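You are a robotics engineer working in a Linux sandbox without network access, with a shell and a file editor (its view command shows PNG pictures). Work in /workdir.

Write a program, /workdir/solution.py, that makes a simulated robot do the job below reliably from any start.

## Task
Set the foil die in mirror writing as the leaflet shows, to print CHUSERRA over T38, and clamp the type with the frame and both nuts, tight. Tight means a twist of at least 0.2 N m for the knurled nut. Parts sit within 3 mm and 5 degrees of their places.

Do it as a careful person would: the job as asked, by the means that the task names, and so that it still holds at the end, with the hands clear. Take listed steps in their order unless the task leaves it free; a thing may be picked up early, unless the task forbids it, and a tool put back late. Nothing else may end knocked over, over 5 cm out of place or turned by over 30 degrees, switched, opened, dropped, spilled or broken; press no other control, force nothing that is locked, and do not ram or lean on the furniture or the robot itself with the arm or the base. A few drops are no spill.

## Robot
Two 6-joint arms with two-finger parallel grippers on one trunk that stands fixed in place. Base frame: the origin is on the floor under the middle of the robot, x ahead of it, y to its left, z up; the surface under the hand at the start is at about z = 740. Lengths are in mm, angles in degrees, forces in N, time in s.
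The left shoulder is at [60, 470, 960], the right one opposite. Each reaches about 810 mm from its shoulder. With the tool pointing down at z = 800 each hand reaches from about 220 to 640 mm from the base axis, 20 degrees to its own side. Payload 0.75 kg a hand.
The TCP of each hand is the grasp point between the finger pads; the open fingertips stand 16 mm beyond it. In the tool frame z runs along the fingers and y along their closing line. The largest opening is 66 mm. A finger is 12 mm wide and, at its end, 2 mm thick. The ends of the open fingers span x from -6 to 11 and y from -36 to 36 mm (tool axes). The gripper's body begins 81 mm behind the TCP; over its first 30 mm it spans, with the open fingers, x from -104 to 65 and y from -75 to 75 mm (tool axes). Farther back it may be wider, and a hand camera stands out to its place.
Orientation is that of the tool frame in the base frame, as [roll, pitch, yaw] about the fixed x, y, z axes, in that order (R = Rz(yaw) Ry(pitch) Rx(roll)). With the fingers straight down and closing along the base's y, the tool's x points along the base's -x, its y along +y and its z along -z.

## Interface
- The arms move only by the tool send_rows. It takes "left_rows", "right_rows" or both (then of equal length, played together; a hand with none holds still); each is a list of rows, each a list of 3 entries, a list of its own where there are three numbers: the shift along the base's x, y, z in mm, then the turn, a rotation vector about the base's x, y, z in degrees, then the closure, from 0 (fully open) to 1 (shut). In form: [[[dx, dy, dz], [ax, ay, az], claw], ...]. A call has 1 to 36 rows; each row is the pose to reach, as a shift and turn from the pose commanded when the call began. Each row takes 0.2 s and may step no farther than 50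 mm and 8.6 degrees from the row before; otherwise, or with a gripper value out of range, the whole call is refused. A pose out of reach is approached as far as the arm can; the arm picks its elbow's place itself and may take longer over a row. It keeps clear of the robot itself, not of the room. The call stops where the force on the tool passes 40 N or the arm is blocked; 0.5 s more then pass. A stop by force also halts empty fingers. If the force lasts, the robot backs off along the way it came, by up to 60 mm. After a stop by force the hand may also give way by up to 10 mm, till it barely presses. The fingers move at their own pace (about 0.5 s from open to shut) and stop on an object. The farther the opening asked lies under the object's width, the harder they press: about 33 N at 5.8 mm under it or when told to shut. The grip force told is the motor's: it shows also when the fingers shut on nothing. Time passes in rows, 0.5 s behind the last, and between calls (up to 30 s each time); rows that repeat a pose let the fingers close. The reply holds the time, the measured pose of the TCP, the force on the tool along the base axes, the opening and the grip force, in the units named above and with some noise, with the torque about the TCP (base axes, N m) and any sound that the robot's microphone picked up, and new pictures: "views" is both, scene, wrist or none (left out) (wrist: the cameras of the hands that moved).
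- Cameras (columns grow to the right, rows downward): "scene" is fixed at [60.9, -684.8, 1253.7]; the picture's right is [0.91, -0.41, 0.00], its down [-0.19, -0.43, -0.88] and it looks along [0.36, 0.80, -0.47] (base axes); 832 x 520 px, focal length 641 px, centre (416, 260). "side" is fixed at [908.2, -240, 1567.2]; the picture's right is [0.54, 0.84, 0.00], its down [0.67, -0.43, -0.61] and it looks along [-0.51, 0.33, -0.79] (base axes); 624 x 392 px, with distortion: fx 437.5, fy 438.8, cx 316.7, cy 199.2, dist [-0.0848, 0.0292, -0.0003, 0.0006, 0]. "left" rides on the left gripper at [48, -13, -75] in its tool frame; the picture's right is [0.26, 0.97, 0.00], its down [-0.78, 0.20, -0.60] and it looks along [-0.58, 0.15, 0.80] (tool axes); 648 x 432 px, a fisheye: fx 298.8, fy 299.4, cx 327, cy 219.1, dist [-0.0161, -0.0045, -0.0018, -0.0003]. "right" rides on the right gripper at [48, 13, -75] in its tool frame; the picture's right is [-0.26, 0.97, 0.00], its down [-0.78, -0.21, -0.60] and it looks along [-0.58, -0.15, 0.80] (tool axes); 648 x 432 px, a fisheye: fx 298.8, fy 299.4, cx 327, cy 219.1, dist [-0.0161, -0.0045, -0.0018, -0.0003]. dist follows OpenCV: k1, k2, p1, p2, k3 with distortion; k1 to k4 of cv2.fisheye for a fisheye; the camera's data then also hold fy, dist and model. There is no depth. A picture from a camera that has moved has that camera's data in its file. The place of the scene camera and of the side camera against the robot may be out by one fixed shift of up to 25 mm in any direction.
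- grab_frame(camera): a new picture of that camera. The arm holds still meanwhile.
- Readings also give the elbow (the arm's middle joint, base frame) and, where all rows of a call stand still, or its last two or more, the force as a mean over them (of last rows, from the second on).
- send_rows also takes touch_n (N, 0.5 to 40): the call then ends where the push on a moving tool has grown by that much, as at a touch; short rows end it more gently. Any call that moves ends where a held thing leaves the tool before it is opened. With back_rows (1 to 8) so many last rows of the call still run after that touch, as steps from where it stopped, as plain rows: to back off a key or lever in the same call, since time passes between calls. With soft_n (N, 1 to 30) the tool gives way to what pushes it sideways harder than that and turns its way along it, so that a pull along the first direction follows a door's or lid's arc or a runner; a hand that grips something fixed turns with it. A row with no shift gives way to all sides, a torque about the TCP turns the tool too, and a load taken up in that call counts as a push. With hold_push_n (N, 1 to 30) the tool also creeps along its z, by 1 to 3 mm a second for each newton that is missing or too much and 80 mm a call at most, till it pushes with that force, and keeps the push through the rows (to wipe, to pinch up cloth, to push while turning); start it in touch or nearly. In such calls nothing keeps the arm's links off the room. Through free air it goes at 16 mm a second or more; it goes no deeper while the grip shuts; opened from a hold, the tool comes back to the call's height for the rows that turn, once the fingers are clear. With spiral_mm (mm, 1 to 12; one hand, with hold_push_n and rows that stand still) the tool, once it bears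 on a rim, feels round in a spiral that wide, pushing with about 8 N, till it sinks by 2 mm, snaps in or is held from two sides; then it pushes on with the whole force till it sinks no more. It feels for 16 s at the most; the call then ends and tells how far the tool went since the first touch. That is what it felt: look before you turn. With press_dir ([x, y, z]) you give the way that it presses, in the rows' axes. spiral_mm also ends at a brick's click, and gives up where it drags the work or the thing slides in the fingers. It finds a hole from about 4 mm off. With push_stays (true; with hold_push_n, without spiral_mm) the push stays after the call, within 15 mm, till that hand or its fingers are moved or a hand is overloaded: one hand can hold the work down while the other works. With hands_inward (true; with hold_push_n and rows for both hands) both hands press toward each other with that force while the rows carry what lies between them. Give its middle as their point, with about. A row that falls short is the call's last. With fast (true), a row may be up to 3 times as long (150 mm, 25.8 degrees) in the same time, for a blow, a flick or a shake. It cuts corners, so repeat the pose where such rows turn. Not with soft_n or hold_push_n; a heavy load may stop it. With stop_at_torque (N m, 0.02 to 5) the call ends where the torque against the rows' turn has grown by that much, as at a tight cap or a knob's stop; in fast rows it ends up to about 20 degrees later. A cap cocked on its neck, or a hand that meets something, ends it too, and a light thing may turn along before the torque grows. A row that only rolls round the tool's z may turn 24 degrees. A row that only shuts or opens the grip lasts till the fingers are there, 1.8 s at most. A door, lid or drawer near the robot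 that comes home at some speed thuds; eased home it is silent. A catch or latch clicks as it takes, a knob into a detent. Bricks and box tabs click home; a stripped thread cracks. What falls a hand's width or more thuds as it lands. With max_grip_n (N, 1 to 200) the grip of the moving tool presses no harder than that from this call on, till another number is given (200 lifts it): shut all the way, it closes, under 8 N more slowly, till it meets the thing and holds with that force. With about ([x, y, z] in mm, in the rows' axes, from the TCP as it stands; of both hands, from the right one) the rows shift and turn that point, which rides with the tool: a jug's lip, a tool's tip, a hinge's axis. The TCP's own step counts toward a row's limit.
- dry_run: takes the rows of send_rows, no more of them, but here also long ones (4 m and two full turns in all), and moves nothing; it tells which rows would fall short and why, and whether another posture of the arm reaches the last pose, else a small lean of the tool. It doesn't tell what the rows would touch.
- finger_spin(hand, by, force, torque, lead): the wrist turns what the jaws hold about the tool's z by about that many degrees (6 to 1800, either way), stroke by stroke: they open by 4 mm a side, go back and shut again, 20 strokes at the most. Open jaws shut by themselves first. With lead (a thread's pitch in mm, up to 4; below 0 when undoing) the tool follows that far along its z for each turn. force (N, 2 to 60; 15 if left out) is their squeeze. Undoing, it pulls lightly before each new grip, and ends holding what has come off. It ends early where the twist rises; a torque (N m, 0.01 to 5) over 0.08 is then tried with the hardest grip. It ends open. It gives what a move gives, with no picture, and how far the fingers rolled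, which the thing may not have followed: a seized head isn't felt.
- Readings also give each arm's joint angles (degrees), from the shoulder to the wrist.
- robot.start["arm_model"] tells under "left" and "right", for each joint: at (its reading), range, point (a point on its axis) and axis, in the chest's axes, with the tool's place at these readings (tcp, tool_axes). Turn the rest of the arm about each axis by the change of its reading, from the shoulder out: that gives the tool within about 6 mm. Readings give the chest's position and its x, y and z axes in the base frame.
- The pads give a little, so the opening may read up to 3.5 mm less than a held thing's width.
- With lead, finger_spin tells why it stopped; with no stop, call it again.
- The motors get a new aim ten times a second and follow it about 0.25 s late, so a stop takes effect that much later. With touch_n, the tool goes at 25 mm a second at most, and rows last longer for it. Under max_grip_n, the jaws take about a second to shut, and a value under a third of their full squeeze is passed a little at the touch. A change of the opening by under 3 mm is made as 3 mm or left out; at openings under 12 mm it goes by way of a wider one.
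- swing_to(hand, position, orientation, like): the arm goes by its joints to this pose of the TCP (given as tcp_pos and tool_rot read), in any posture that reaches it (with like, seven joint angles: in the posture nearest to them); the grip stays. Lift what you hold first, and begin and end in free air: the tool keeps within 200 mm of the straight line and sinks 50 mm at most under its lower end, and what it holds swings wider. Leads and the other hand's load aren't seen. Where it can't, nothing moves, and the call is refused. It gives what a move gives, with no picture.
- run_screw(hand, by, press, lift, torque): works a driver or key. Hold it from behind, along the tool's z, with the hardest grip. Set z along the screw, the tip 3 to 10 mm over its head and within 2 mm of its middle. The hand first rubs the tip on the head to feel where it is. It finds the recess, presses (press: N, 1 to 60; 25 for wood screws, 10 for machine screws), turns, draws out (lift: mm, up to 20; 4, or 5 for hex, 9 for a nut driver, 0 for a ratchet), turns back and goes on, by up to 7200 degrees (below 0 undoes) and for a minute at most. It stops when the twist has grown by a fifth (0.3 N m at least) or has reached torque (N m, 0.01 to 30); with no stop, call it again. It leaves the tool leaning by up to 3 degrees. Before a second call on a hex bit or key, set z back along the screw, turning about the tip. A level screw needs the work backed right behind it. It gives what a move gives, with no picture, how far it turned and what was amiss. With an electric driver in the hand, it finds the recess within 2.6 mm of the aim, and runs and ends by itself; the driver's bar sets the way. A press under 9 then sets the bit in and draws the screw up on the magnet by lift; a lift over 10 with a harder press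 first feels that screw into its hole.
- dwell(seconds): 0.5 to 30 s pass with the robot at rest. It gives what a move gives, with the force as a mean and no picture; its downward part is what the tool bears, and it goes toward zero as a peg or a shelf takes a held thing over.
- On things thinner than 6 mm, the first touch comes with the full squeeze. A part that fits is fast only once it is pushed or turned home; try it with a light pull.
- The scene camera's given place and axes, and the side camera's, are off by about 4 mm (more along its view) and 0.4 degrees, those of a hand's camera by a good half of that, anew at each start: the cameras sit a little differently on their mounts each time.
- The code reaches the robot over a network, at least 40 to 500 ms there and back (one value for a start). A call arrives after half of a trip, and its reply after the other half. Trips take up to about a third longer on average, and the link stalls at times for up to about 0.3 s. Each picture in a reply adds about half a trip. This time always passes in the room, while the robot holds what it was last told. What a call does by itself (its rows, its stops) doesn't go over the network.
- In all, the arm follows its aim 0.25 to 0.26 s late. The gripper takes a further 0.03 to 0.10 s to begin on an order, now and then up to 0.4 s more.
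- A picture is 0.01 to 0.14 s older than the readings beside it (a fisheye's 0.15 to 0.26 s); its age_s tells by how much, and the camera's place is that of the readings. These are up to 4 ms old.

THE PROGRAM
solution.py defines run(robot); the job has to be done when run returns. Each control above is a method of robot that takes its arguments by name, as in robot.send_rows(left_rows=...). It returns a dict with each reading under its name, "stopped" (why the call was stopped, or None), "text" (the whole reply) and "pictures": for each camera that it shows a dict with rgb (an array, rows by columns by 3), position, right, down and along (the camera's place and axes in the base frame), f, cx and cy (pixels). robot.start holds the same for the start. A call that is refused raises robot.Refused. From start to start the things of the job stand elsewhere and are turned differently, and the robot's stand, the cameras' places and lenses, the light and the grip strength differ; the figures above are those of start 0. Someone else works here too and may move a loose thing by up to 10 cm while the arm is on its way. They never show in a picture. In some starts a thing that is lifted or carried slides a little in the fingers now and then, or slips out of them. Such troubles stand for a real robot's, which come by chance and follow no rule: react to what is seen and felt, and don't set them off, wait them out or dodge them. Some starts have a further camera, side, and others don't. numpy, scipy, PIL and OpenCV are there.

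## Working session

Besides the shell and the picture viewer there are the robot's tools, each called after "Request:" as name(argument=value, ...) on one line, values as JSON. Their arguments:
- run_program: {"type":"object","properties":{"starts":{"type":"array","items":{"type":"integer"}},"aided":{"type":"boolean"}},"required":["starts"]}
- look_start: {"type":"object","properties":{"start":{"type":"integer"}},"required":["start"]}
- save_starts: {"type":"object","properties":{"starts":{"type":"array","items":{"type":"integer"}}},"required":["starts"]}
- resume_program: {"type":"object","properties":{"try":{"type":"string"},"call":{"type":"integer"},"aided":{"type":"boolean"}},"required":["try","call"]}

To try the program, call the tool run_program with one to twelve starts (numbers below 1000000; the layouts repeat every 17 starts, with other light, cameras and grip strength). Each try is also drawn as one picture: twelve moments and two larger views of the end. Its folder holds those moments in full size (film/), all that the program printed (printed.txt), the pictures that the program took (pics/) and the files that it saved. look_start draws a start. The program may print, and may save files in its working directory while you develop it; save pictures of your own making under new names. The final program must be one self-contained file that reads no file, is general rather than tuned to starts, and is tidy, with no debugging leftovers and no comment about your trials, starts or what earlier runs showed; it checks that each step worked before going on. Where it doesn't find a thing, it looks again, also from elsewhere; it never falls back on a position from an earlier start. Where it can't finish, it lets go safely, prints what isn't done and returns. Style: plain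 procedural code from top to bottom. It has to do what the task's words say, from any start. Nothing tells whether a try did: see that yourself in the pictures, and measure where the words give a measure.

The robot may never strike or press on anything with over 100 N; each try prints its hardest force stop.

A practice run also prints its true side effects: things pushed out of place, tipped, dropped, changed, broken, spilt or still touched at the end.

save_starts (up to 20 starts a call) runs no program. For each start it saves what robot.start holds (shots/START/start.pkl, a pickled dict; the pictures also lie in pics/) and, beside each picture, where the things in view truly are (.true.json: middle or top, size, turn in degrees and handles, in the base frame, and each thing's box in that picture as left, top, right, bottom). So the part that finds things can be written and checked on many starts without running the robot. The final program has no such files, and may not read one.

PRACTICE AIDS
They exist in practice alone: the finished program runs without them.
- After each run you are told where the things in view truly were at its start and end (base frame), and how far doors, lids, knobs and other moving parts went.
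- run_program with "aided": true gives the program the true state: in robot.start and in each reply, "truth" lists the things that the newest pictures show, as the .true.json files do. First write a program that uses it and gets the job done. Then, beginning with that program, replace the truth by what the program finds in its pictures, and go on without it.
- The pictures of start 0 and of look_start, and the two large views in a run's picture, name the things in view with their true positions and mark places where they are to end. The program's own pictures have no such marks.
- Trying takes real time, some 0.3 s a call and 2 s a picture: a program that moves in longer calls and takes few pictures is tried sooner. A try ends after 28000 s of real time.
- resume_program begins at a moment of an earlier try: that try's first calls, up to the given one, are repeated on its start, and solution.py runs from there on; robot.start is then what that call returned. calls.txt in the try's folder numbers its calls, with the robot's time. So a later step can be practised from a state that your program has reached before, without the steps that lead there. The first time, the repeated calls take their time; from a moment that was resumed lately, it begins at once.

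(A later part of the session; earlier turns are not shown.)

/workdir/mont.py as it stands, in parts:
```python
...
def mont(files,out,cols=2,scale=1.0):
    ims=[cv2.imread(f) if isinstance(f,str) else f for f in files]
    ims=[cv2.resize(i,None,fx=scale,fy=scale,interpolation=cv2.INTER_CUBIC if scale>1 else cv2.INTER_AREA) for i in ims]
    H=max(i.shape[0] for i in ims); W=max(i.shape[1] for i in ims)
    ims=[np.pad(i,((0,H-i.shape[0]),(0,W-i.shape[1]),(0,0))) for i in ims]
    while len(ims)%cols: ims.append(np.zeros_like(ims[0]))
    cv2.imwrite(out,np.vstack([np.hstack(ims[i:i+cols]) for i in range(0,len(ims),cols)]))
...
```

```bash
cd /workdir && cat p/70_look.py p/30_motion.py; head -c 1500 runs/036_start119/calls.txt; ls runs/036_start119/pics | tail -6
```

```text
# ---------------------------------------------------------------- looking around

# Tool poses for the survey, in the mat's frame and for the left arm: place, yaw, tilt.
SURVEY = [(-70, 270, 200, 0, 0), (-30, 260, 130, 0, 30), (-20, 130, 135, -20, -25), (30, 200, 130, 45, 30), (30, 260, 130, 45, 30),
          (-30, 200, 130, 90, 30), (-30, 80, 130, 90, 30), (30, 20, 130, 90, 30), (30, 140, 130, -135, 30),
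          (-30, 260, 130, -135, 30), (30, 260, 130, -90, 30), (0, 290, 135, -90, 10)]


def look(arm, pose, margin=3):
    travel(arm, pose, views="wrist")
    return new_view(arm, margin)


def survey(margin=3):
    """Views of the whole mat and the table round it, first with the left arm, then with the right."""
    views = []
    for arm in S.arms:
        set_jaws(arm, WIDEST)
        for x, y, z, yaw, tilt in SURVEY:
            pose = within_reach(arm, S.mat.pose @ shift(x, y * arm.side, z) @ turn(Z, yaw * arm.side) @ DOWN @ turn(Y, tilt), 565)
            if np.isfinite(effort(arm, pose[None], WIDEST, room_without())[0]):
                with suppress(Mishap):
                    views.append(look(arm, pose, margin))
    return views


def get_bearings():
    """Finds the mat, and from it the errors of the arms and cameras. Gives the views of the survey."""
    views = []
    for arm in S.arms:
        arm.mount = inverse(tool_pose(arm)) @ given_pose(S.reply["pictures"][arm.name])
        views.append(new_view(arm, 10))
    for arm in S.arms:
        anchor(arm, parking_pose(arm))
    for arm in S.arms:
        follow(arm, sweep(arm, arm.goal, shift(380, 200 * arm.side, 1000) @ DOWN @ turn(Y, 10)), views="wrist")
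        views.append(new_view(arm, 10))
        follow(arm, sweep(arm, arm.goal, parking_pose(arm)))
    S.mat = Record(kind="mat", shape=MAT_SHAPE, pose=find_mat_roughly(views))
    views = sorted(views + survey(10), key=lambda view: -view.arm.side)
    for arm in S.arms:
        park(arm)
        fit_mount(arm, [view for view in views if view.arm is arm])
    for view, pose in zip(views, cameras(views)):
        view.pose = pose
        view.clear = clear_of_fingers(view, 4)
    calibrate_roughly(views)
    calibrate(views)
    for arm in S.arms:
        arm.goal = tool_pose(arm)
    return views


def close_views(spot, count):
    """Takes views of a spot one by one, from near by and from different sides, by the arm that gets there best."""
    yaw, tilt, back = grid(np.arange(0, 360, 20), [-35, -20, 0, 15, 30], [75, 115])
    poses = shift(*spot) @ turn(Z, yaw) @ DOWN @ turn(Y, tilt) @ shift(-12, 0, -back)
    costs = efforts(poses, WIDEST, room_without()).reshape(2, -1) + ((tilt - 20) / 25) ** 2 + (back - 75) / 15
    arm, cost = S.arms[costs.min(1).argmin()], costs[costs.min(1).argmin()]
    eyes = (poses @ arm.mount)[:, :3, 3]
    for _ in range(count if np.isfinite(cost).any() else 0):
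        best = cost.argmin()
        yield look(arm, poses[best])
        cost = cost + 12 * np.exp(-(norm(eyes - eyes[best]) / 60) ** 2)


def forget(*things):
    S.things = [thing for thing in S.things if thing not in things]


def around(spot, distance):
    return lambda other: norm((other - spot)[:2]) < distance


def locate(plate, views):
    """Finds the holder or the frame in some views or, failing that, in a new survey."""
    forget(plate)
    for _ in range(3):
        if views and find_plate(views, plate):
            S.things.append(plate)
            return
        views = survey()
    raise Unfinished("the " + plate.kind + " was not found")


def examine(spot):
    """Finds out anew, from close views, which types and nuts there are at a spot. Tells whether there are any."""
    views = list(close_views(spot, 3))
    forget(*[body for body in loose("type", "nut") if around(spot, 20)(place(body))])
    found = find_bodies(views, around(spot, 35))
    for body in found:
        body.examined = True
    return bool(found)


def clear_up(views, wanted=lambda spot: True):
    """Finds the types and nuts in some views, then takes a close look at all that stays doubtful. Tells if there were any."""
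    count = len(S.things)
    doubtful = [place(body) for body in find_bodies(views, wanted) if not standing(body) or body.kind == "type" and not body.glyph]
    for spot in filter(wanted, brass_spots(views)):
        if not explained(spot, views_of(views, spot, 4)) and not any(map(around(spot, 30), doubtful)):
            doubtful.append(spot)
    for spot in sorted(doubtful, key=lambda spot: spot[1])[:10]:
        examine(spot)
    return len(S.things) > count


def search(spot):
    """Looks over the table from near by, beginning round a spot, until a type or nut turns up that was not known."""
    x, y = grid([-120, 0, 120], np.arange(-360, 361, 120))
    places = apply(S.mat.pose, np.c_[x, y, np.full(len(x), 10)])
    for centre in [spot, *sorted(places, key=lambda other: norm(other - spot))]:
        if clear_up(list(close_views(centre + 40 * UP, 2)), around(centre, 130)):
            return True
    return False


# ---------------------------------------------------------------- motion

WIDEST = 66.0
REACH = 578.0  # from the shoulder to the wrist
UP = np.array([0, 0, 1.0])
GENTLE, FIRM = 10, 200  # limits of the grip in N; a part that slips out of a gentle grip is not flung away


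def lag(arm, q):
    """How far the soft joints rest from their aim when they arrive in their present directions."""
    out = leverage(q)
    sag = np.array([0, 1.19 + 0.54 * out, 0.44 + 0.1 * out, 0, -0.07, 0])
    friction = np.array([0.15, 1.08 + 0.24 * out, 0.43, 0.17, 0.26, 0.15])
    return sag + arm.bias.mean(0) + arm.direction * ((arm.bias[1] - arm.bias[0]) / 2 - friction)


def restart(arm):
    """Takes the arm's present pose as the one that it was sent to."""
    arm.aim = arm.farthest = read_joints(arm)
    arm.goal = tool_pose(arm)


def lose_track():
    """A stop sets the motors of both arms to new aims, which are known only roughly."""
    for arm in S.arms:
        restart(arm)
        arm.astray = True


def play(arm, aims, **options):
    """Sends joint aims as rows, in as many calls as the limits ask for."""
    rows, haste = [arm.aim], 3 if options.get("fast") else 1
    for aim in aims:
        step = difference(forward(arm, aim), forward(arm, rows[-1]))
        parts = int(max(norm(step[:3]) / 7.8, norm(step[3:]) / 44, np.abs(aim - rows[-1]).max() / 12) / haste) + 1
        rows += list(np.linspace(rows[-1], aim, parts + 1)[1:])
    rows = np.array(rows[1:])
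    while len(rows):
        steps = difference(forward(arm, rows[:36]), forward(arm, arm.aim))
        count = int(np.cumprod(norm(steps[:, :3]) < 165).sum())
        message = [[step[3:].tolist(), step[:3].tolist(), arm.closure] for step in steps[:count]]
        S.reply = S.robot.send_rows(**{arm.name + "_rows": message}, **(options if count == len(rows) else {}))
        arm.aim, rows = rows[count - 1], rows[count:]
        if S.reply["stopped"] or "out of reach" in S.reply["text"]:
            lose_track()
            raise Mishap(S.reply["stopped"] or "a pose is out of reach")


def follow(arm, path, **options):
    """Leads the joints along a path, aiming ahead of them by their lag."""
    aims = []
    for q in path:
        arm.direction = np.where(np.abs(q - arm.farthest) > 0.15, np.sign(q - arm.farthest), arm.direction)
        arm.farthest = np.where((q - arm.farthest) * arm.direction > 0, q, arm.farthest)
        aims.append(q - lag(arm, q))
    arm.goal = true_pose(arm, path[-1])
    play(arm, aims + aims[-1:], **options)


def relax(arm):
    """Takes the strain out of the joints, so that the hand stays where it is when it is set free."""
    arm.direction, arm.farthest = np.zeros(6), read_joints(arm)
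    follow(arm, [arm.farthest])


def eased(share):
    share = np.clip(share, 0, 1)
    return share**2 * (3 - 2 * share)


def line(arm, start, end, pace):
    """Joint path of a straight move between two tool poses, at pace mm a row and slow at both ends."""
    step = difference(end, start)
    count = int(max(norm(step[3:]) / pace, norm(step[:3]) / min(pace, 5))) + 3
    return joints_for(arm, np.array([nudged(start, step * share) for share in eased(np.arange(1, count + 1) / count)]))


def move(arm, *poses, pace=4, **options):
    """Goes straight from one tool pose to the next."""
    follow(arm, np.concatenate([line(arm, start, end, pace) for start, end in zip((arm.goal,) + poses, poses)]), **options)


def sweep(arm, start, end):
    """Joint path between two tool poses that turns the wrist the way its joints allow and keeps the height between theirs."""
    first, last = joints_for(arm, start), joints_for(arm, end)
    count = int(max(norm(end[:3, 3] - start[:3, 3]) / 28, np.abs(last - first).max() / 6)) + 2
    share = np.arange(1, count + 1)[:, None] / count
    share = (share + eased(share)) / 2
    poses = true_pose(arm, first + (last - first) * share)
    poses[:, 2, 3] = start[2, 3] + (end[2, 3] - start[2, 3]) * share[:, 0]
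    return joints_for(arm, within_reach(arm, poses, REACH + 10))


def within_reach(arm, poses, reach):
    """Tool poses drawn towards the shoulder, where they lie too far from it."""
    x, y, z = np.moveaxis(wrist(arm, poses) - arm.error[6:], -1, 0)
    share = np.minimum(np.sqrt(reach**2 - z**2) / np.hypot(x, y) - 1, 0)
    return shift(x * share, y * share, 0) @ poses


def land(arm, pose, tolerance, way=-UP, loop=0.7, **options):
    """Brings the tool to rest at a pose. The joints stick when they start from rest, so each try comes in anew along
    the given way, with a loop of some degrees for the joints that would hardly turn, and is corrected by the last miss.
    """
    q = joints_for(arm, pose)
    back = joints_for(arm, shift(*-10 * way) @ pose) - q
    aside = np.where(np.abs(back) > 0.1, np.sign(back), -arm.direction) * np.maximum(loop - np.abs(back), 0)
    share = np.arange(1, 11)[:, None] / 10
    arrival = q + back * (1 - eased((share - 0.2) / 0.8)) + aside * (1 - eased(share * 2))
    for _ in range(6):
        follow(arm, np.r_[line(arm, arm.goal, true_pose(arm, q + back + aside), 8), arrival], **options)
        arm.bias[(arm.direction > 0).astype(int), np.arange(6)] += np.clip(0.6 * (read_joints(arm) - q), -0.4, 0.4)
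        if norm(tool_pose(arm)[:3, 3] - pose[:3, 3]) < tolerance:
            break


def anchor(arm, pose):
    """Swings the motors' aim to a pose in free air, so that it is exactly known again."""
    q = joints_for(arm, pose)
    aim = forward(arm, q)
    angles = Rotation.from_matrix(aim[:3, :3]).as_euler("xyz", degrees=True)
    S.reply = S.robot.swing_to(hand=arm.name, position=aim[:3, 3].tolist(), orientation=angles.tolist(), like=np.insert(q, 2, 0).tolist())
    restart(arm)
    arm.aim, arm.astray = q, False


def set_jaws(arm, width, force=FIRM):
    """Opens or shuts the fingers. Tells the opening that they then have."""
    closure = float(np.clip(1 - width / WIDEST, 0, 1))
    if (closure, force) != (arm.closure, arm.force):
        arm.closure, arm.force = closure, force
        play(arm, [arm.aim] * 2, max_grip_n=force)
    return opening(arm)


1 1.7 s swing_to
2 3.6 s swing_to
3 6.6 s send_rows
4 9.7 s send_rows
5 12.7 s send_rows
6 15.8 s send_rows
7 18.0 s send_rows
8 20.1 s send_rows
9 23.2 s send_rows
10 27.4 s send_rows
11 29.1 s send_rows
12 31.6 s send_rows
13 33.7 s send_rows
14 35.8 s send_rows
15 43.6 s send_rows
16 46.8 s send_rows
17 49.3 s send_rows
18 51.9 s send_rows
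19 53.8 s send_rows
20 58.3 s send_rows
21 61.0 s send_rows
22 63.1 s send_rows
23 66.3 s send_rows
24 70.4 s send_rows
25 72.1 s send_rows
26 74.7 s send_rows
27 76.8 s send_rows
28 79.1 s send_rows
29 86.8 s send_rows
30 90.0 s send_rows
31 92.6 s send_rows
32 95.2 s send_rows
33 97.2 s send_rows
34 101.9 s send_rows
35 133.5 s send_rows
36 137.8 s send_rows
37 142.1 s send_rows
38 145.7 s send_rows
39 148.3 s send_rows
40 149.6 s send_rows
41 152.4 s send_rows
42 154.0 s send_rows
43 155.0 s send_rows
44 156.0 s send_rows
45 157.6 s send_rows
46 161.2 s send_rows
47 163.0 s send_rows
48 167.2 s send_rows
49 171.5 s send_rows
50 175.9 s send_rows
51 179.5 s send_rows
52 182.1 s send_rows
53 183.3 s send_rows
54 186.1 s send_rows
55 188.1 s send_rows
56 189.9 s send_rows
57 190.9 s send_rows
58 192.0 s send_rows
59 193.2 s send_rows
60 197.0 s send_rows
61 199.2 s send_rows
62 203.4 s send_rows
63 207.1 s send_rows
64 210.7 s send_rows
65 214.3 s send_rows
66 216.9 s send_rows
67 218.1 s send_rows
68 220.5 s send_rows
69 222.5 s send_rows
70 224.3 s send_rows
71 225.4 s send_rows
72 226.4 s send_rows
73 227.6 s send_rows
74 231.2 s send576_right.json
576_right.png
577_right.json
577_right.png
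578_right.json
578_right.png
```

```bash
cd /workdir; cat mont.py; for s in 119 110 111; do echo $s; ls runs/036_start$s/pics | grep png | sed 's/.png//' | tr '\n' ' ' | fold -w 220 | tail -8; echo; done; cat runs/036_start119/pics/578_right.json; tail -130 runs/036_start119/calls.txt | awk '{printf "%s:%s:%s ", $1,$2,substr($4,1,2)}'
```

```text
import cv2, numpy as np, sys
def mont(files,out,cols=2,scale=1.0):
    ims=[cv2.imread(f) if isinstance(f,str) else f for f in files]
    ims=[cv2.resize(i,None,fx=scale,fy=scale,interpolation=cv2.INTER_CUBIC if scale>1 else cv2.INTER_AREA) for i in ims]
    H=max(i.shape[0] for i in ims); W=max(i.shape[1] for i in ims)
    ims=[np.pad(i,((0,H-i.shape[0]),(0,W-i.shape[1]),(0,0))) for i in ims]
    while len(ims)%cols: ims.append(np.zeros_like(ims[0]))
    cv2.imwrite(out,np.vstack([np.hstack(ims[i:i+cols]) for i in range(0,len(ims),cols)]))
if __name__=='__main__':
    mont(sys.argv[4:],sys.argv[1],int(sys.argv[2]),float(sys.argv[3]))
119
000_left 000_right 000_scene 000_side 003_left 006_right 009_left 011_left 012_left 014_left 015_left 017_left 018_left 019_left 023_left 024_left 026_left 027_left 030_right 031_right 032_right 034_right 035_right 037_r
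ight 038_right 039_right 043_right 044_right 046_right 047_right 052_right 064_right 068_left 082_left 083_left 099_left 101_right 114_right 117_right 124_right 139_right 142_left 144_left 155_left 166_left 167_left 168_
left 169_left 176_left 186_left 189_left 190_left 191_left 198_left 212_left 214_left 215_left 216_left 224_left 237_left 239_left 241_left 244_right 254_right 268_right 271_left 273_left 281_left 296_left 299_right 301_
right 302_right 308_right 318_right 320_right 321_right 328_right 337_right 340_left 341_left 350_left 363_left 365_left 366_left 368_right 375_right 385_right 387_left 388_left 389_left 392_right 394_right 395_right 407
_right 408_right 411_left 412_left 415_right 418_right 419_right 428_right 431_left 433_left 434_left 438_right 440_right 443_left 449_left 461_left 471_left 473_left 474_left 478_right 480_right 484_left 499_left 500_le
ft 502_left 503_left 507_right 509_right 511_left 522_left 524_left 525_left 526_left 530_right 532_right 535_left 541_left 545_left 548_left 549_left 550_left 551_left 555_right 561_right 567_right 570_right 573_right 5
74_right 575_right 576_right 577_right 578_right 
110
_right 623_right 625_left 626_left 627_left 629_left 631_right 633_right 636_left 638_left 641_right 642_right 644_left 645_left 647_right 648_right 650_left 651_left 653_right 654_right 656_left 657_left 659_right 660_r
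ight 662_left 663_left 665_right 666_right 668_left 669_left 672_right 673_right 675_left 676_left 677_left 678_left 679_left 680_left 681_left 682_left 683_left 684_left 686_left 687_left 688_left 689_left 691_right 692
_right 693_right 694_right 695_right 696_right 697_right 698_right 700_right 701_right 702_right 703_right 705_left 707_left 708_left 709_left 710_left 711_left 713_right 714_right 716_left 717_left 719_right 721_right 7
23_left 724_left 725_left 727_left 729_right 731_right 734_left 737_left 739_right 740_right 742_left 743_left 745_right 746_right 748_left 749_left 751_right 752_right 754_left 755_left 757_right 758_right 760_left 761_
left 763_right 764_right 766_left 767_left 769_right 771_right 773_left 774_left 775_left 776_left 777_left 778_left 779_left 780_left 781_left 782_left 784_left 785_left 786_left 787_left 789_right 790_right 791_right 7
92_right 793_right 794_right 795_right 796_right 798_right 799_right 800_right 801_right 803_left 804_left 805_left 806_left 807_left 808_left 811_right 812_right 814_left 815_left 817_right 819_right 821_left 822_left 8
23_left 825_left 827_right 829_right 832_left 834_left 836_right 837_right 839_left 840_left 842_right 843_right 846_left 847_left 849_right 850_right 852_left 853_left 855_right 856_right 858_left 859_left 861_right 862
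_right 864_left 865_left 867_right 868_right 870_left 871_left 
111
left 664_right 665_right 667_left 668_left 670_right 671_right 673_left 674_left 676_right 677_right 680_left 681_left 683_right 684_right 686_left 688_left 689_left 690_left 692_left 693_left 694_left 695_left 696_left 
698_left 706_left 709_left 710_left 711_left 713_left 714_left 715_left 716_left 717_left 719_left 726_left 727_left 728_left 729_left 731_left 732_left 733_left 734_left 735_left 738_left 739_left 740_left 742_left 750_
left 751_left 752_left 753_left 754_left 760_left 761_left 762_left 763_left 765_left 772_left 774_left 776_left 777_left 779_left 785_left 787_left 788_left 789_left 792_right 799_right 800_right 802_right 803_right 808
_right 810_right 812_right 813_right 815_right 816_right 817_right 818_right 819_right 820_right 821_right 823_right 824_right 826_left 834_left 839_left 841_left 846_left 852_left 854_left 856_left 857_left 858_left 860
_left 861_left 862_left 863_left 864_left 865_left 866_left 867_left 869_left 870_left 871_left 872_left 875_right 876_right 877_right 878_right 879_right 880_right 881_right 882_right 884_right 885_right 886_right 887_r
ight 889_left 890_left 891_left 892_left 894_left 895_left 896_left 897_left 899_left 900_left 901_left 902_left 904_right 905_right 906_right 907_right 908_right 909_right 910_right 911_right 913_right 914_right 915_rig
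ht 916_right 918_left 919_left 920_left 921_left 922_left 923_left 924_left 925_left 927_left 928_left 929_left 930_left 932_right 933_right 934_right 935_right 936_right 937_right 938_right 939_right 941_right 942_right
 943_right 945_right 
{"position": [434.0, -142.8, 918.4], "right": [-0.9893, 0.0889, 0.1159], "down": [0.146, 0.567, 0.8107], "along": [0.0063, 0.8189, -0.5739], "f": 298.8, "cx": 327.0, "cy": 219.1, "fy": 299.4, "dist": [-0.0161, -0.0045, -0.0018, -0.0003], "model": "fisheye", "age_s": 0.222}388:1342.3:se 389:1345.0:se 390:1346.2:se 391:1349.0:se 392:1355.2:se 393:1360.3:se 394:1363.9:se 395:1367.5:se 396:1371.1:se 397:1374.7:se 398:1378.3:se 399:1381.6:se 400:1385.0:se 401:1387.8:se 402:1388.9:sw 403:1390.7:se 404:1395.4:se 405:1399.0:se 406:1402.6:se 407:1406.2:se 408:1409.9:se 409:1413.3:se 410:1415.9:se 411:1416.9:se 412:1418.1:se 413:1421.8:se 414:1428.2:se 415:1430.1:se 416:1434.2:se 417:1438.5:se 418:1439.3:sw 419:1446.5:se 420:1447.9:se 421:1454.0:se 422:1455.8:se 423:1463.4:se 424:1467.8:se 425:1472.3:se 426:1476.3:se 427:1480.0:se 428:1483.6:se 429:1487.2:se 430:1490.8:se 431:1494.4:se 432:1497.0:se 433:1498.2:se 434:1499.6:se 435:1501.0:se 436:1502.5:se 437:1503.5:se 438:1504.5:se 439:1505.7:se 440:1509.4:se 441:1513.7:se 442:1521.5:se 443:1525.9:se 444:1530.0:se 445:1534.2:se 446:1541.5:se 447:1542.8:se 448:1548.9:se 449:1550.7:se 450:1561.3:se 451:1565.5:se 452:1569.6:se 453:1573.2:se 454:1576.8:se 455:1579.4:se 456:1580.6:se 457:1582.0:se 458:1583.5:se 459:1584.5:se 460:1585.5:se 461:1587.0:se 462:1590.6:se 463:1596.9:se 464:1597.9:se 465:1599.8:se 466:1603.9:se 467:1608.2:se 468:1615.4:se 469:1616.8:se 470:1623.0:se 471:1624.8:se 472:1632.3:se 473:1636.8:se 474:1642.4:se 475:1646.6:se 476:1650.2:se 477:1652.9:se 478:1654.7:se 479:1661.5:se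 480:1664.6:se 481:1666.0:se 482:1670.0:se 483:1673.4:se 484:1674.2:se 485:1675.6:se 486:1676.8:se 487:1680.4:se 488:1684.8:se 489:1689.3:se 490:1694.3:se 491:1695.8:se 492:1700.7:se 493:1704.1:se 494:1708.1:se 495:1711.7:se 496:1714.3:se 497:1716.6:se 498:1724.4:se 499:1728.5:se 500:1729.8:se 501:1733.9:se 502:1737.5:se 503:1741.0:se 504:1748.7:se 505:1749.5:se 506:1750.7:se 507:1752.3:se 508:1756.3:se 509:1757.5:sw 510:1763.3:se 511:1764.3:se 512:1767.8:se 513:1773.6:se 514:1780.6:se 515:1783.9:se 516:1789.4:se 517:1806.6:se 
```

View /workdir/runs/036_start119/film.png

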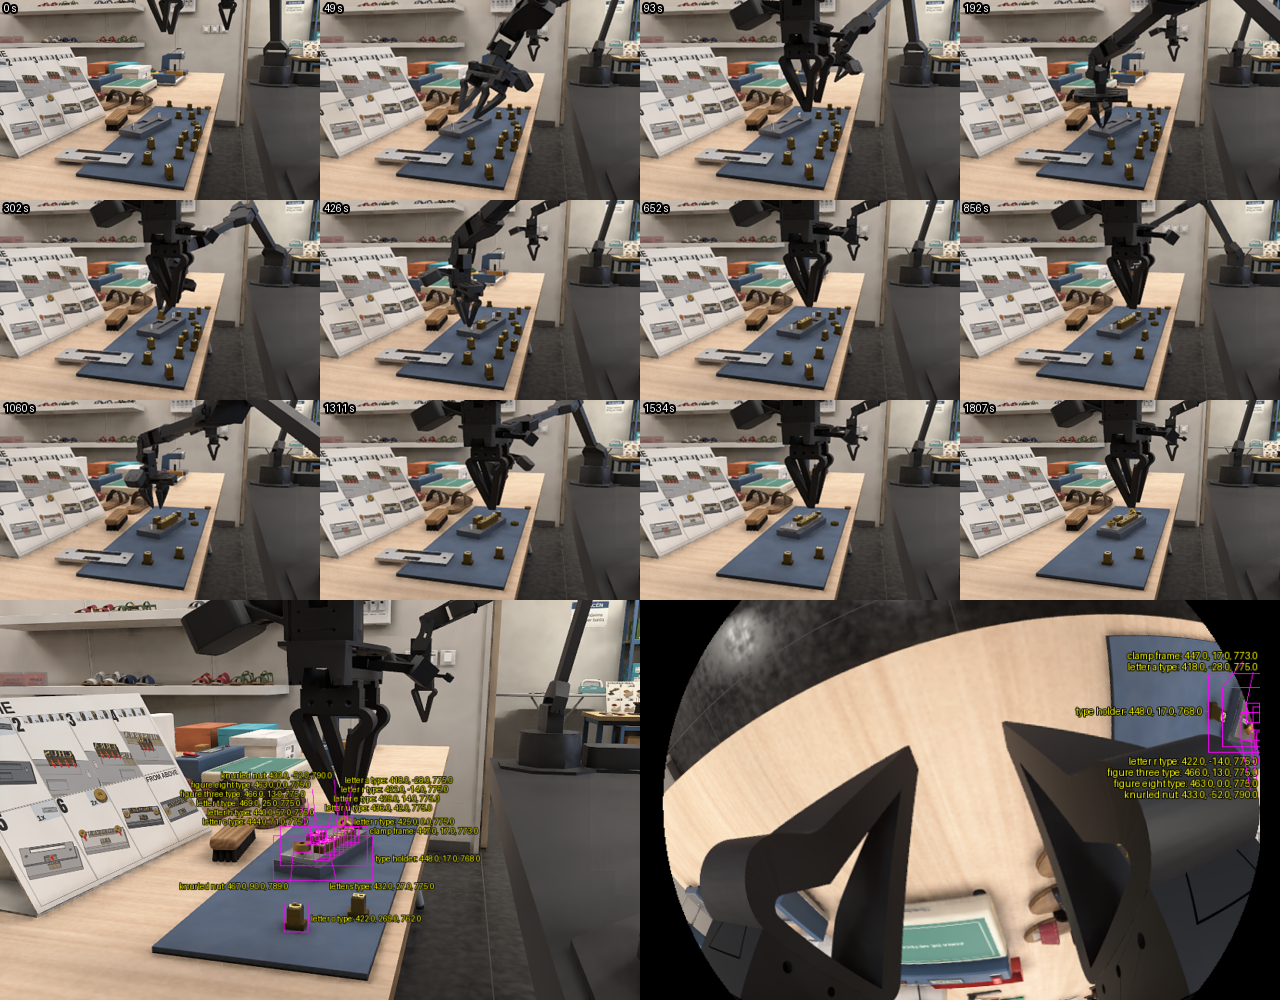

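```bash
cd /workdir && cat > lab.py <<'E'
import cv2, numpy as np, sys, glob
from mont import mont
# lab.py run out cols scale crop(x0,y0,x1,y1|-) n1 n2 ...  (picture numbers; a-b = range)
run,out,cols,scale,crop=sys.argv[1:6]
ns=[]
for a in sys.argv[6:]:
    ns+=list(range(int(a.split('-')[0]),int(a.split('-')[1])+1)) if '-' in a else [int(a)]
ims=[]
for n in ns:
    for f in sorted(glob.glob(f'runs/{run}/pics/{n:03d}_*.png')):
        i=cv2.imread(f)
        if crop!='-':
            x0,y0,x1,y1=map(int,crop.split(',')); i=i[y0:y1,x0:x1].copy()
        i=cv2.resize(i,None,fx=float(scale),fy=float(scale),interpolation=cv2.INTER_CUBIC if float(scale)>1 else cv2.INTER_AREA)
        cv2.putText(i,f.split('/')[-1][:5],(3,14),0,0.5,(0,255,255),1); ims.append(i)
mont(ims,out,int(cols),1.0)
E
python3 lab.py 036_start119 /tmp/a.png 3 1.3 160,60,490,330 555-578
```

```text
(no output)
```

View /tmp/a.png

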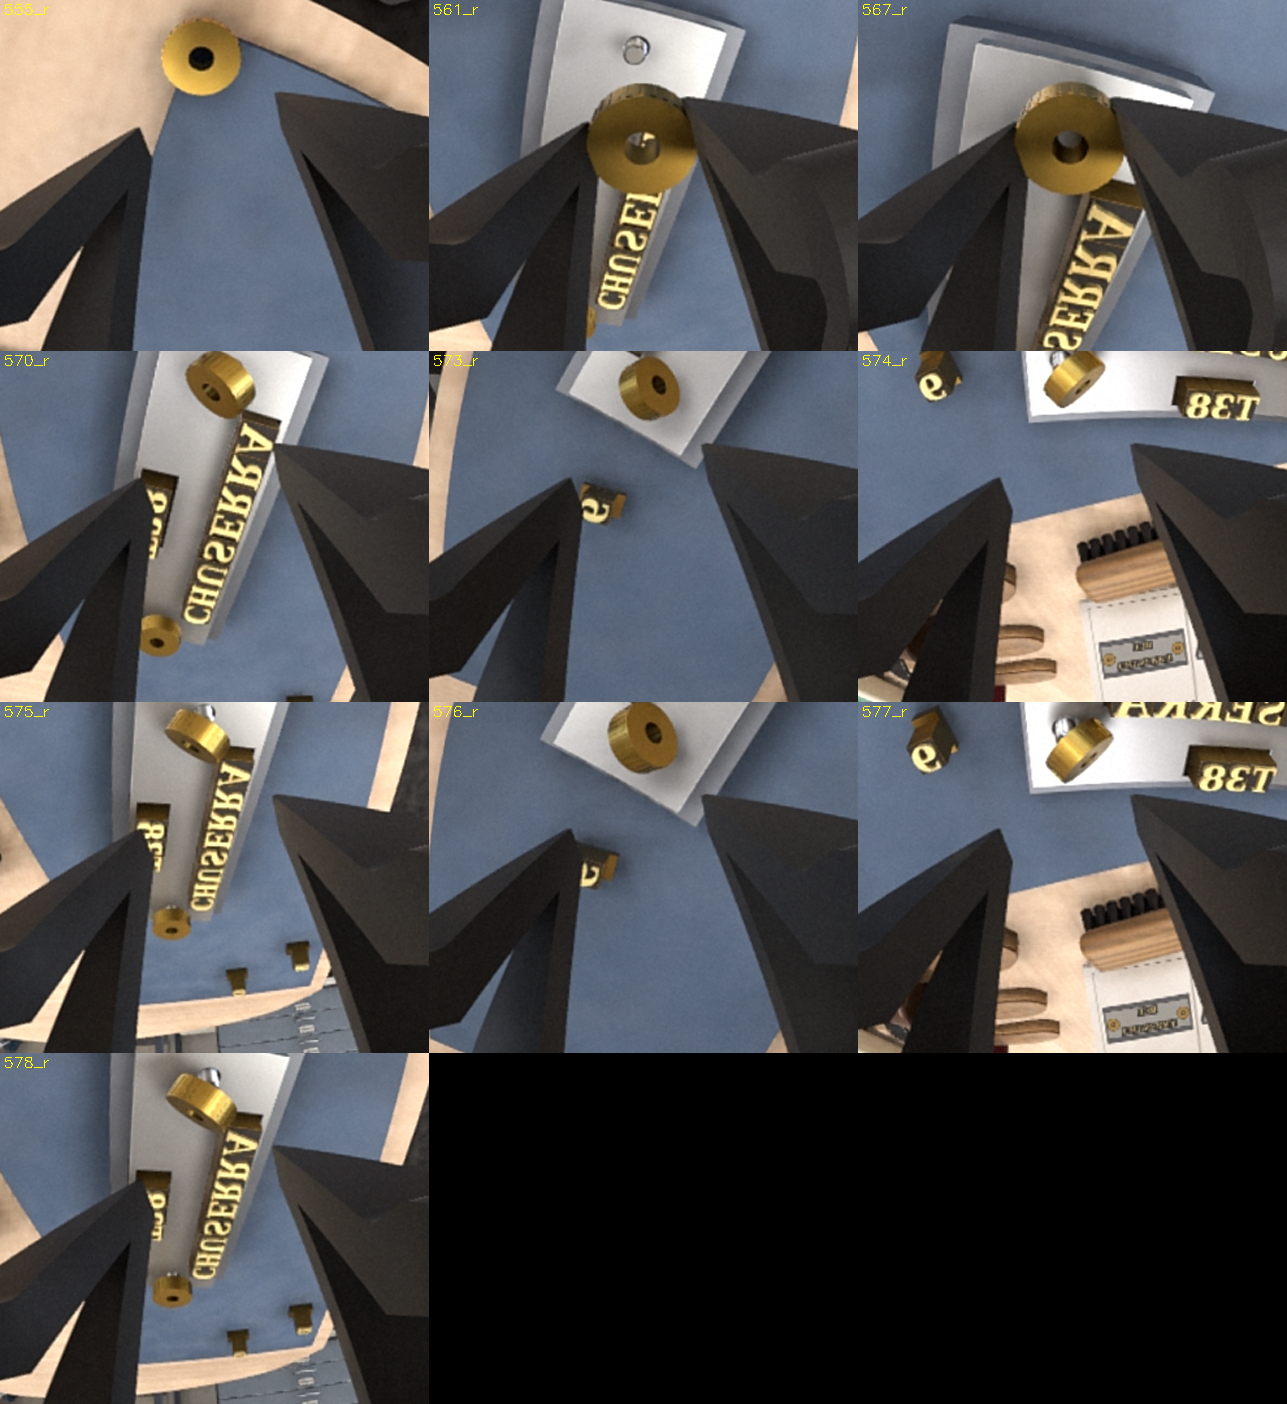

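View /workdir/runs/036_start111/film.png

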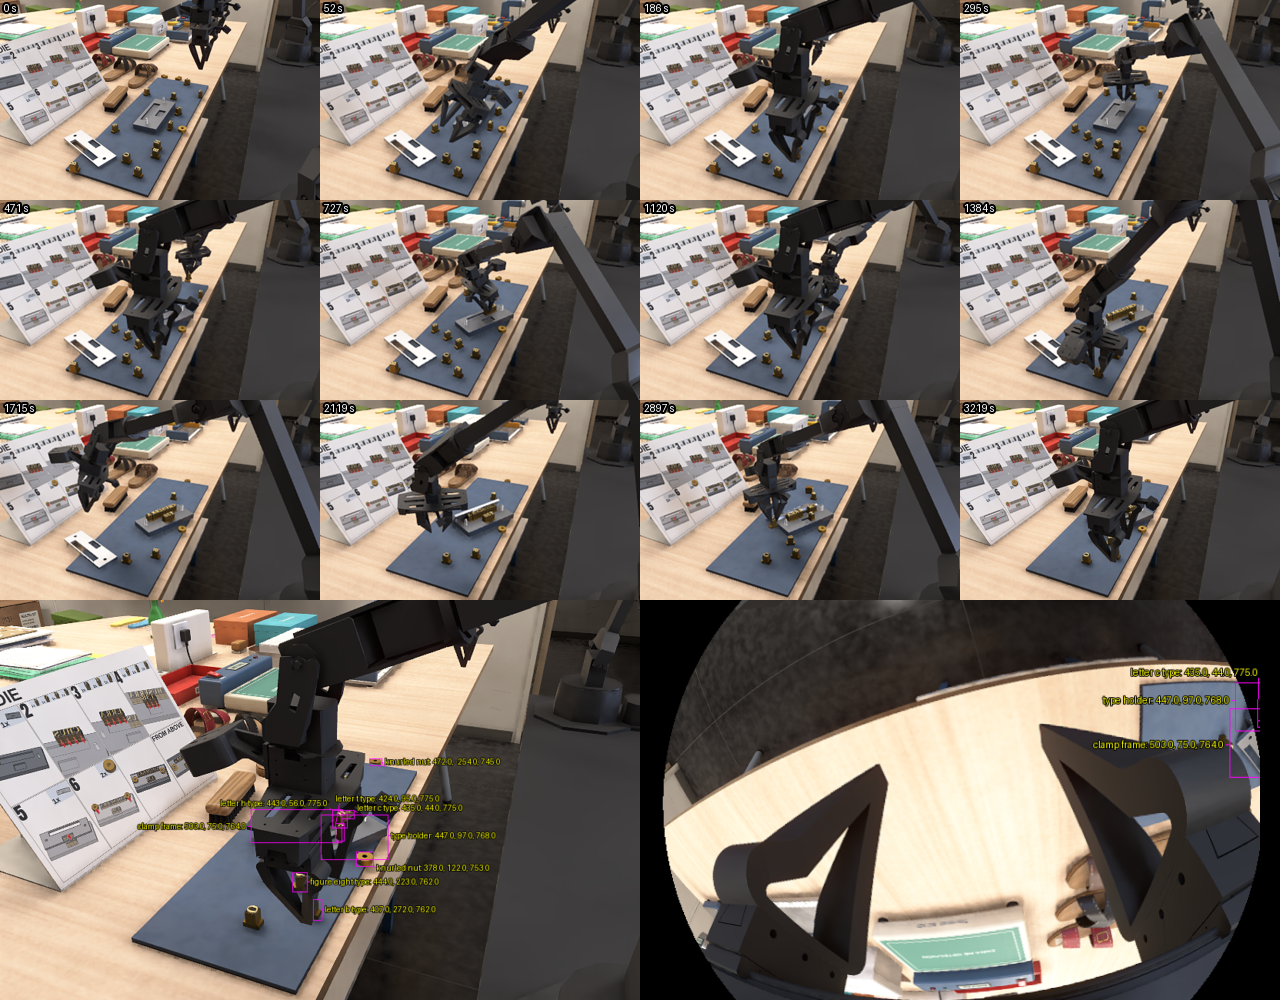

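```bash
cd /workdir && for s in 111 110; do echo $s; ls runs/036_start$s/pics | grep png | sed 's/.png//;s/_left/L/;s/_right/R/' | tr '\n' ' ' | cut -c1-1500; echo; done; ls runs/036_start111/film
```

```text
111
000L 000R 000_scene 000_side 003L 006R 009L 011L 012L 014L 015L 017L 018L 019L 023L 024L 026L 027L 030R 031R 033R 034R 036R 037R 038R 040R 043R 044R 046R 047R 050R 052R 055R 058R 061R 062R 066L 074L 080L 083L 090L 096L 098L 110L 111L 120L 121L 133L 137R 155R 156R 159R 161L 162L 163L 167R 173R 185R 187L 190L 199L 212L 214L 215L 218R 225R 231R 233L 238L 252L 254L 255L 261L 278L 280L 281L 289L 301L 303L 304L 306L 314L 330L 331L 332L 336R 344R 349R 352R 353R 354R 356R 363R 369R 371L 376L 387L 389L 392R 398R 403R 406L 412L 422L 424L 425L 433L 441L 442L 443L 444L 452L 460L 461L 462L 465R 472R 477R 479R 485R 490R 492R 493R 494R 497R 502R 507R 509L 515L 527L 528L 530L 531L 533L 534L 536L 545L 546L 548L 552L 553L 554L 556L 557L 559L 560L 562L 569L 575L 576L 577L 579L 580L 581L 582L 583L 584L 585L 586L 588L 589L 590L 591L 595R 596R 597R 598R 599R 600R 601R 602R 605R 606R 607R 608R 610L 611L 612L 614L 616L 617L 618L 620L 621L 622L 623L 624L 625L 626L 628L 630R 631R 633L 634L 636R 637R 639L 640L 641L 642L 645R 646R 648L 649L 652R 653R 655L 656L 658R 659R 661L 662L 664R 665R 667L 668L 670R 671R 673L 674L 676R 677R 680L 681L 683R 684R 686L 688L 689L 690L 692L 693L 694L 695L 696L 698L 706L 709L 710L 711L 713L 714L 715L 716L 717L 719L 726L 727L 728L 729L 731L 732L 733L 734L 735L 738L 739L 740L 742L 750L 751L 752L 753L 754L 760L 761L 762L 763L 765L 772L 774L 776L 777L 779L 785L 787L 788L 789L 792R 799R 800R 802R 803R 808R 810R 812R 813R 815R 816R 817R 818R 819R 820R 821R 823R 824R 826L 834L 8

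110
000L 000R 000_scene 000_side 003L 006R 009L 010L 012L 013L 015L 016L 017L 019L 022L 023L 025L 026L 029R 030R 032R 033R 035R 036R 037R 039R 042R 043R 045R 046R 051L 054L 055L 057L 058L 061L 063L 064L 066L 070R 076R 082R 084R 102R 103R 117R 120L 126L 138L 139L 142L 152L 158L 160L 167L 181L 183L 184L 187R 195R 205R 219R 222L 223L 230L 243L 244L 245L 246L 254L 264L 265L 268R 275R 285R 287L 289L 300L 305L 307L 315L 320L 322L 330L 335L 336L 337L 338L 342L 348L 363L 364L 367R 376R 381R 383L 391L 404L 405L 406L 413L 418L 419L 420L 421L 422L 423L 424L 425L 426L 427L 428L 429L 430L 433R 434R 436R 438R 441L 443L 444L 445L 446L 448L 449L 450L 452R 455R 456R 457R 458R 459R 461L 462L 464R 465R 467L 468L 469L 471L 473R 474R 475R 476R 478L 479L 481R 482R 484L 485L 487L 489L 497L 502L 503L 504L 505L 506L 507L 508L 509L 510L 511L 514R 515R 517L 518L 520R 522R 524L 525L 526L 528L 530R 532R 536L 538L 540R 541R 543L 544L 546R 547R 549L 550L 552R 553R 555L 557L 559R 560R 562L 563L 565R 566R 568L 569L 571R 572R 574L 575L 577L 578L 579L 580L 581L 582L 583L 584L 587L 588L 589L 590L 593R 594R 595R 596R 597R 598R 599R 600R 602R 603R 604R 605R 607L 608L 609L 610L 611L 612L 614R 616R 618L 619L 621R 623R 625L 626L 627L 629L 631R 633R 636L 638L 641R 642R 644L 645L 647R 648R 650L 651L 653R 654R 656L 657L 659R 660R 662L 663L 665R 666R 668L 669L 672R 673R 675L 676L 677L 678L 679L 680L 681L 682L 683L 684L 686L 687L 688L 689L 691R 692R 693R 694R 695R 696R 697R 698R 700R 701R 702R 703R 705L 707L 708L 709L 710L 7

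00_0s.png
01_52s.png
02_186s.png
03_295s.png
04_471s.png
05_727s.png
06_1120s.png
07_1384s.png
08_1715s.png
09_2119s.png
10_2897s.png
11_3219s.png
```

```bash
cd /workdir && python3 lab.py 036_start111 /tmp/a.png 5 0.62 110,0,540,330 527-612
```

```text
(no output)
```

View /tmp/a.png

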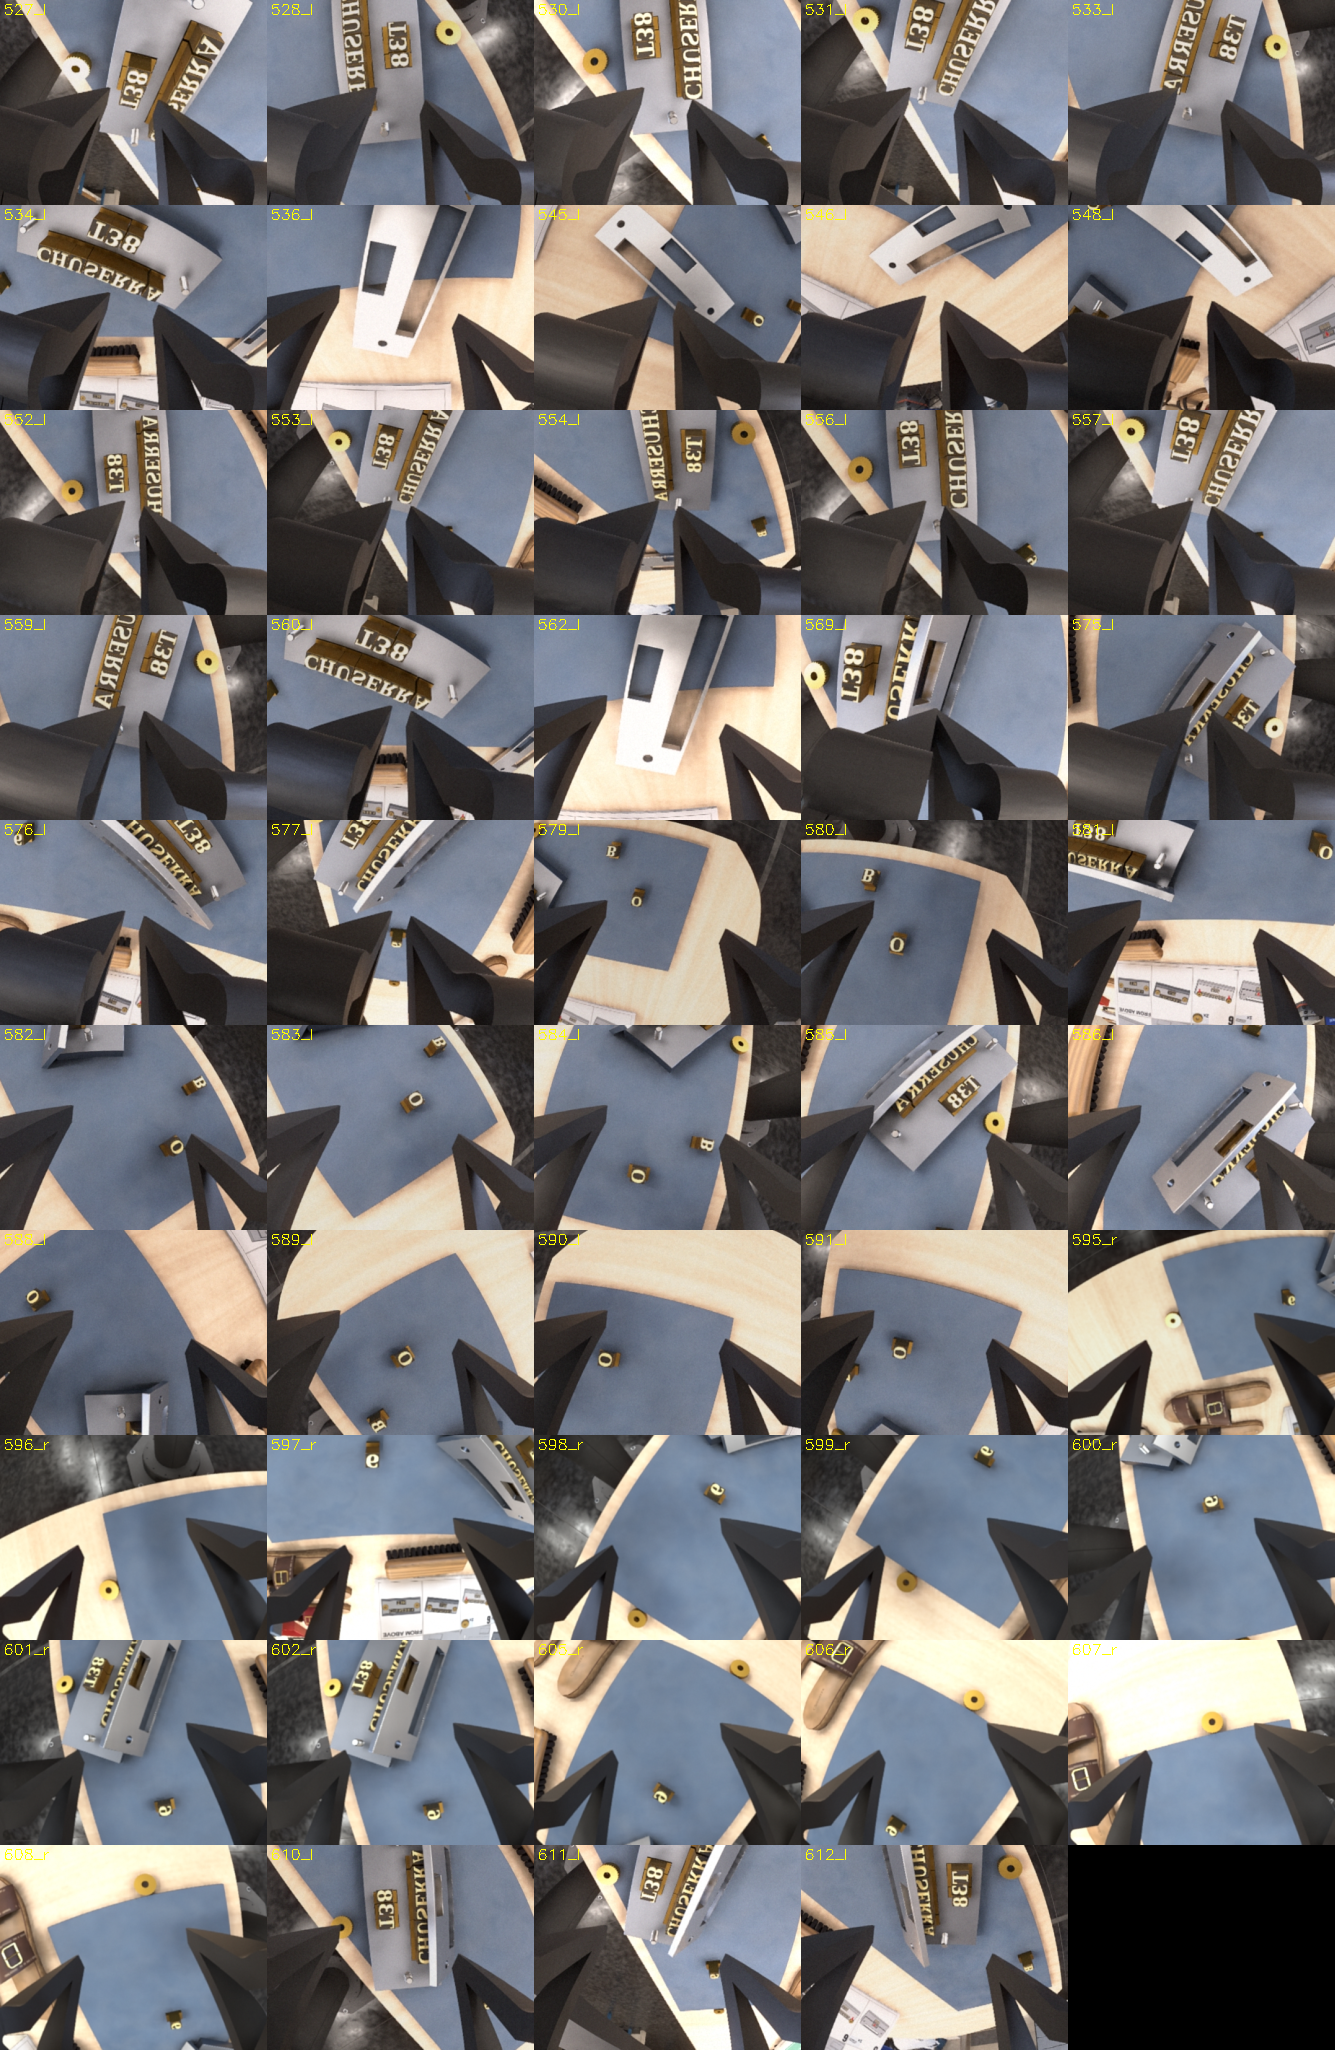

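```bash
cd /workdir && python3 lab.py 036_start111 /tmp/a.png 7 0.44 110,0,540,330 614-640 686-872
```

```text
(no output)
```

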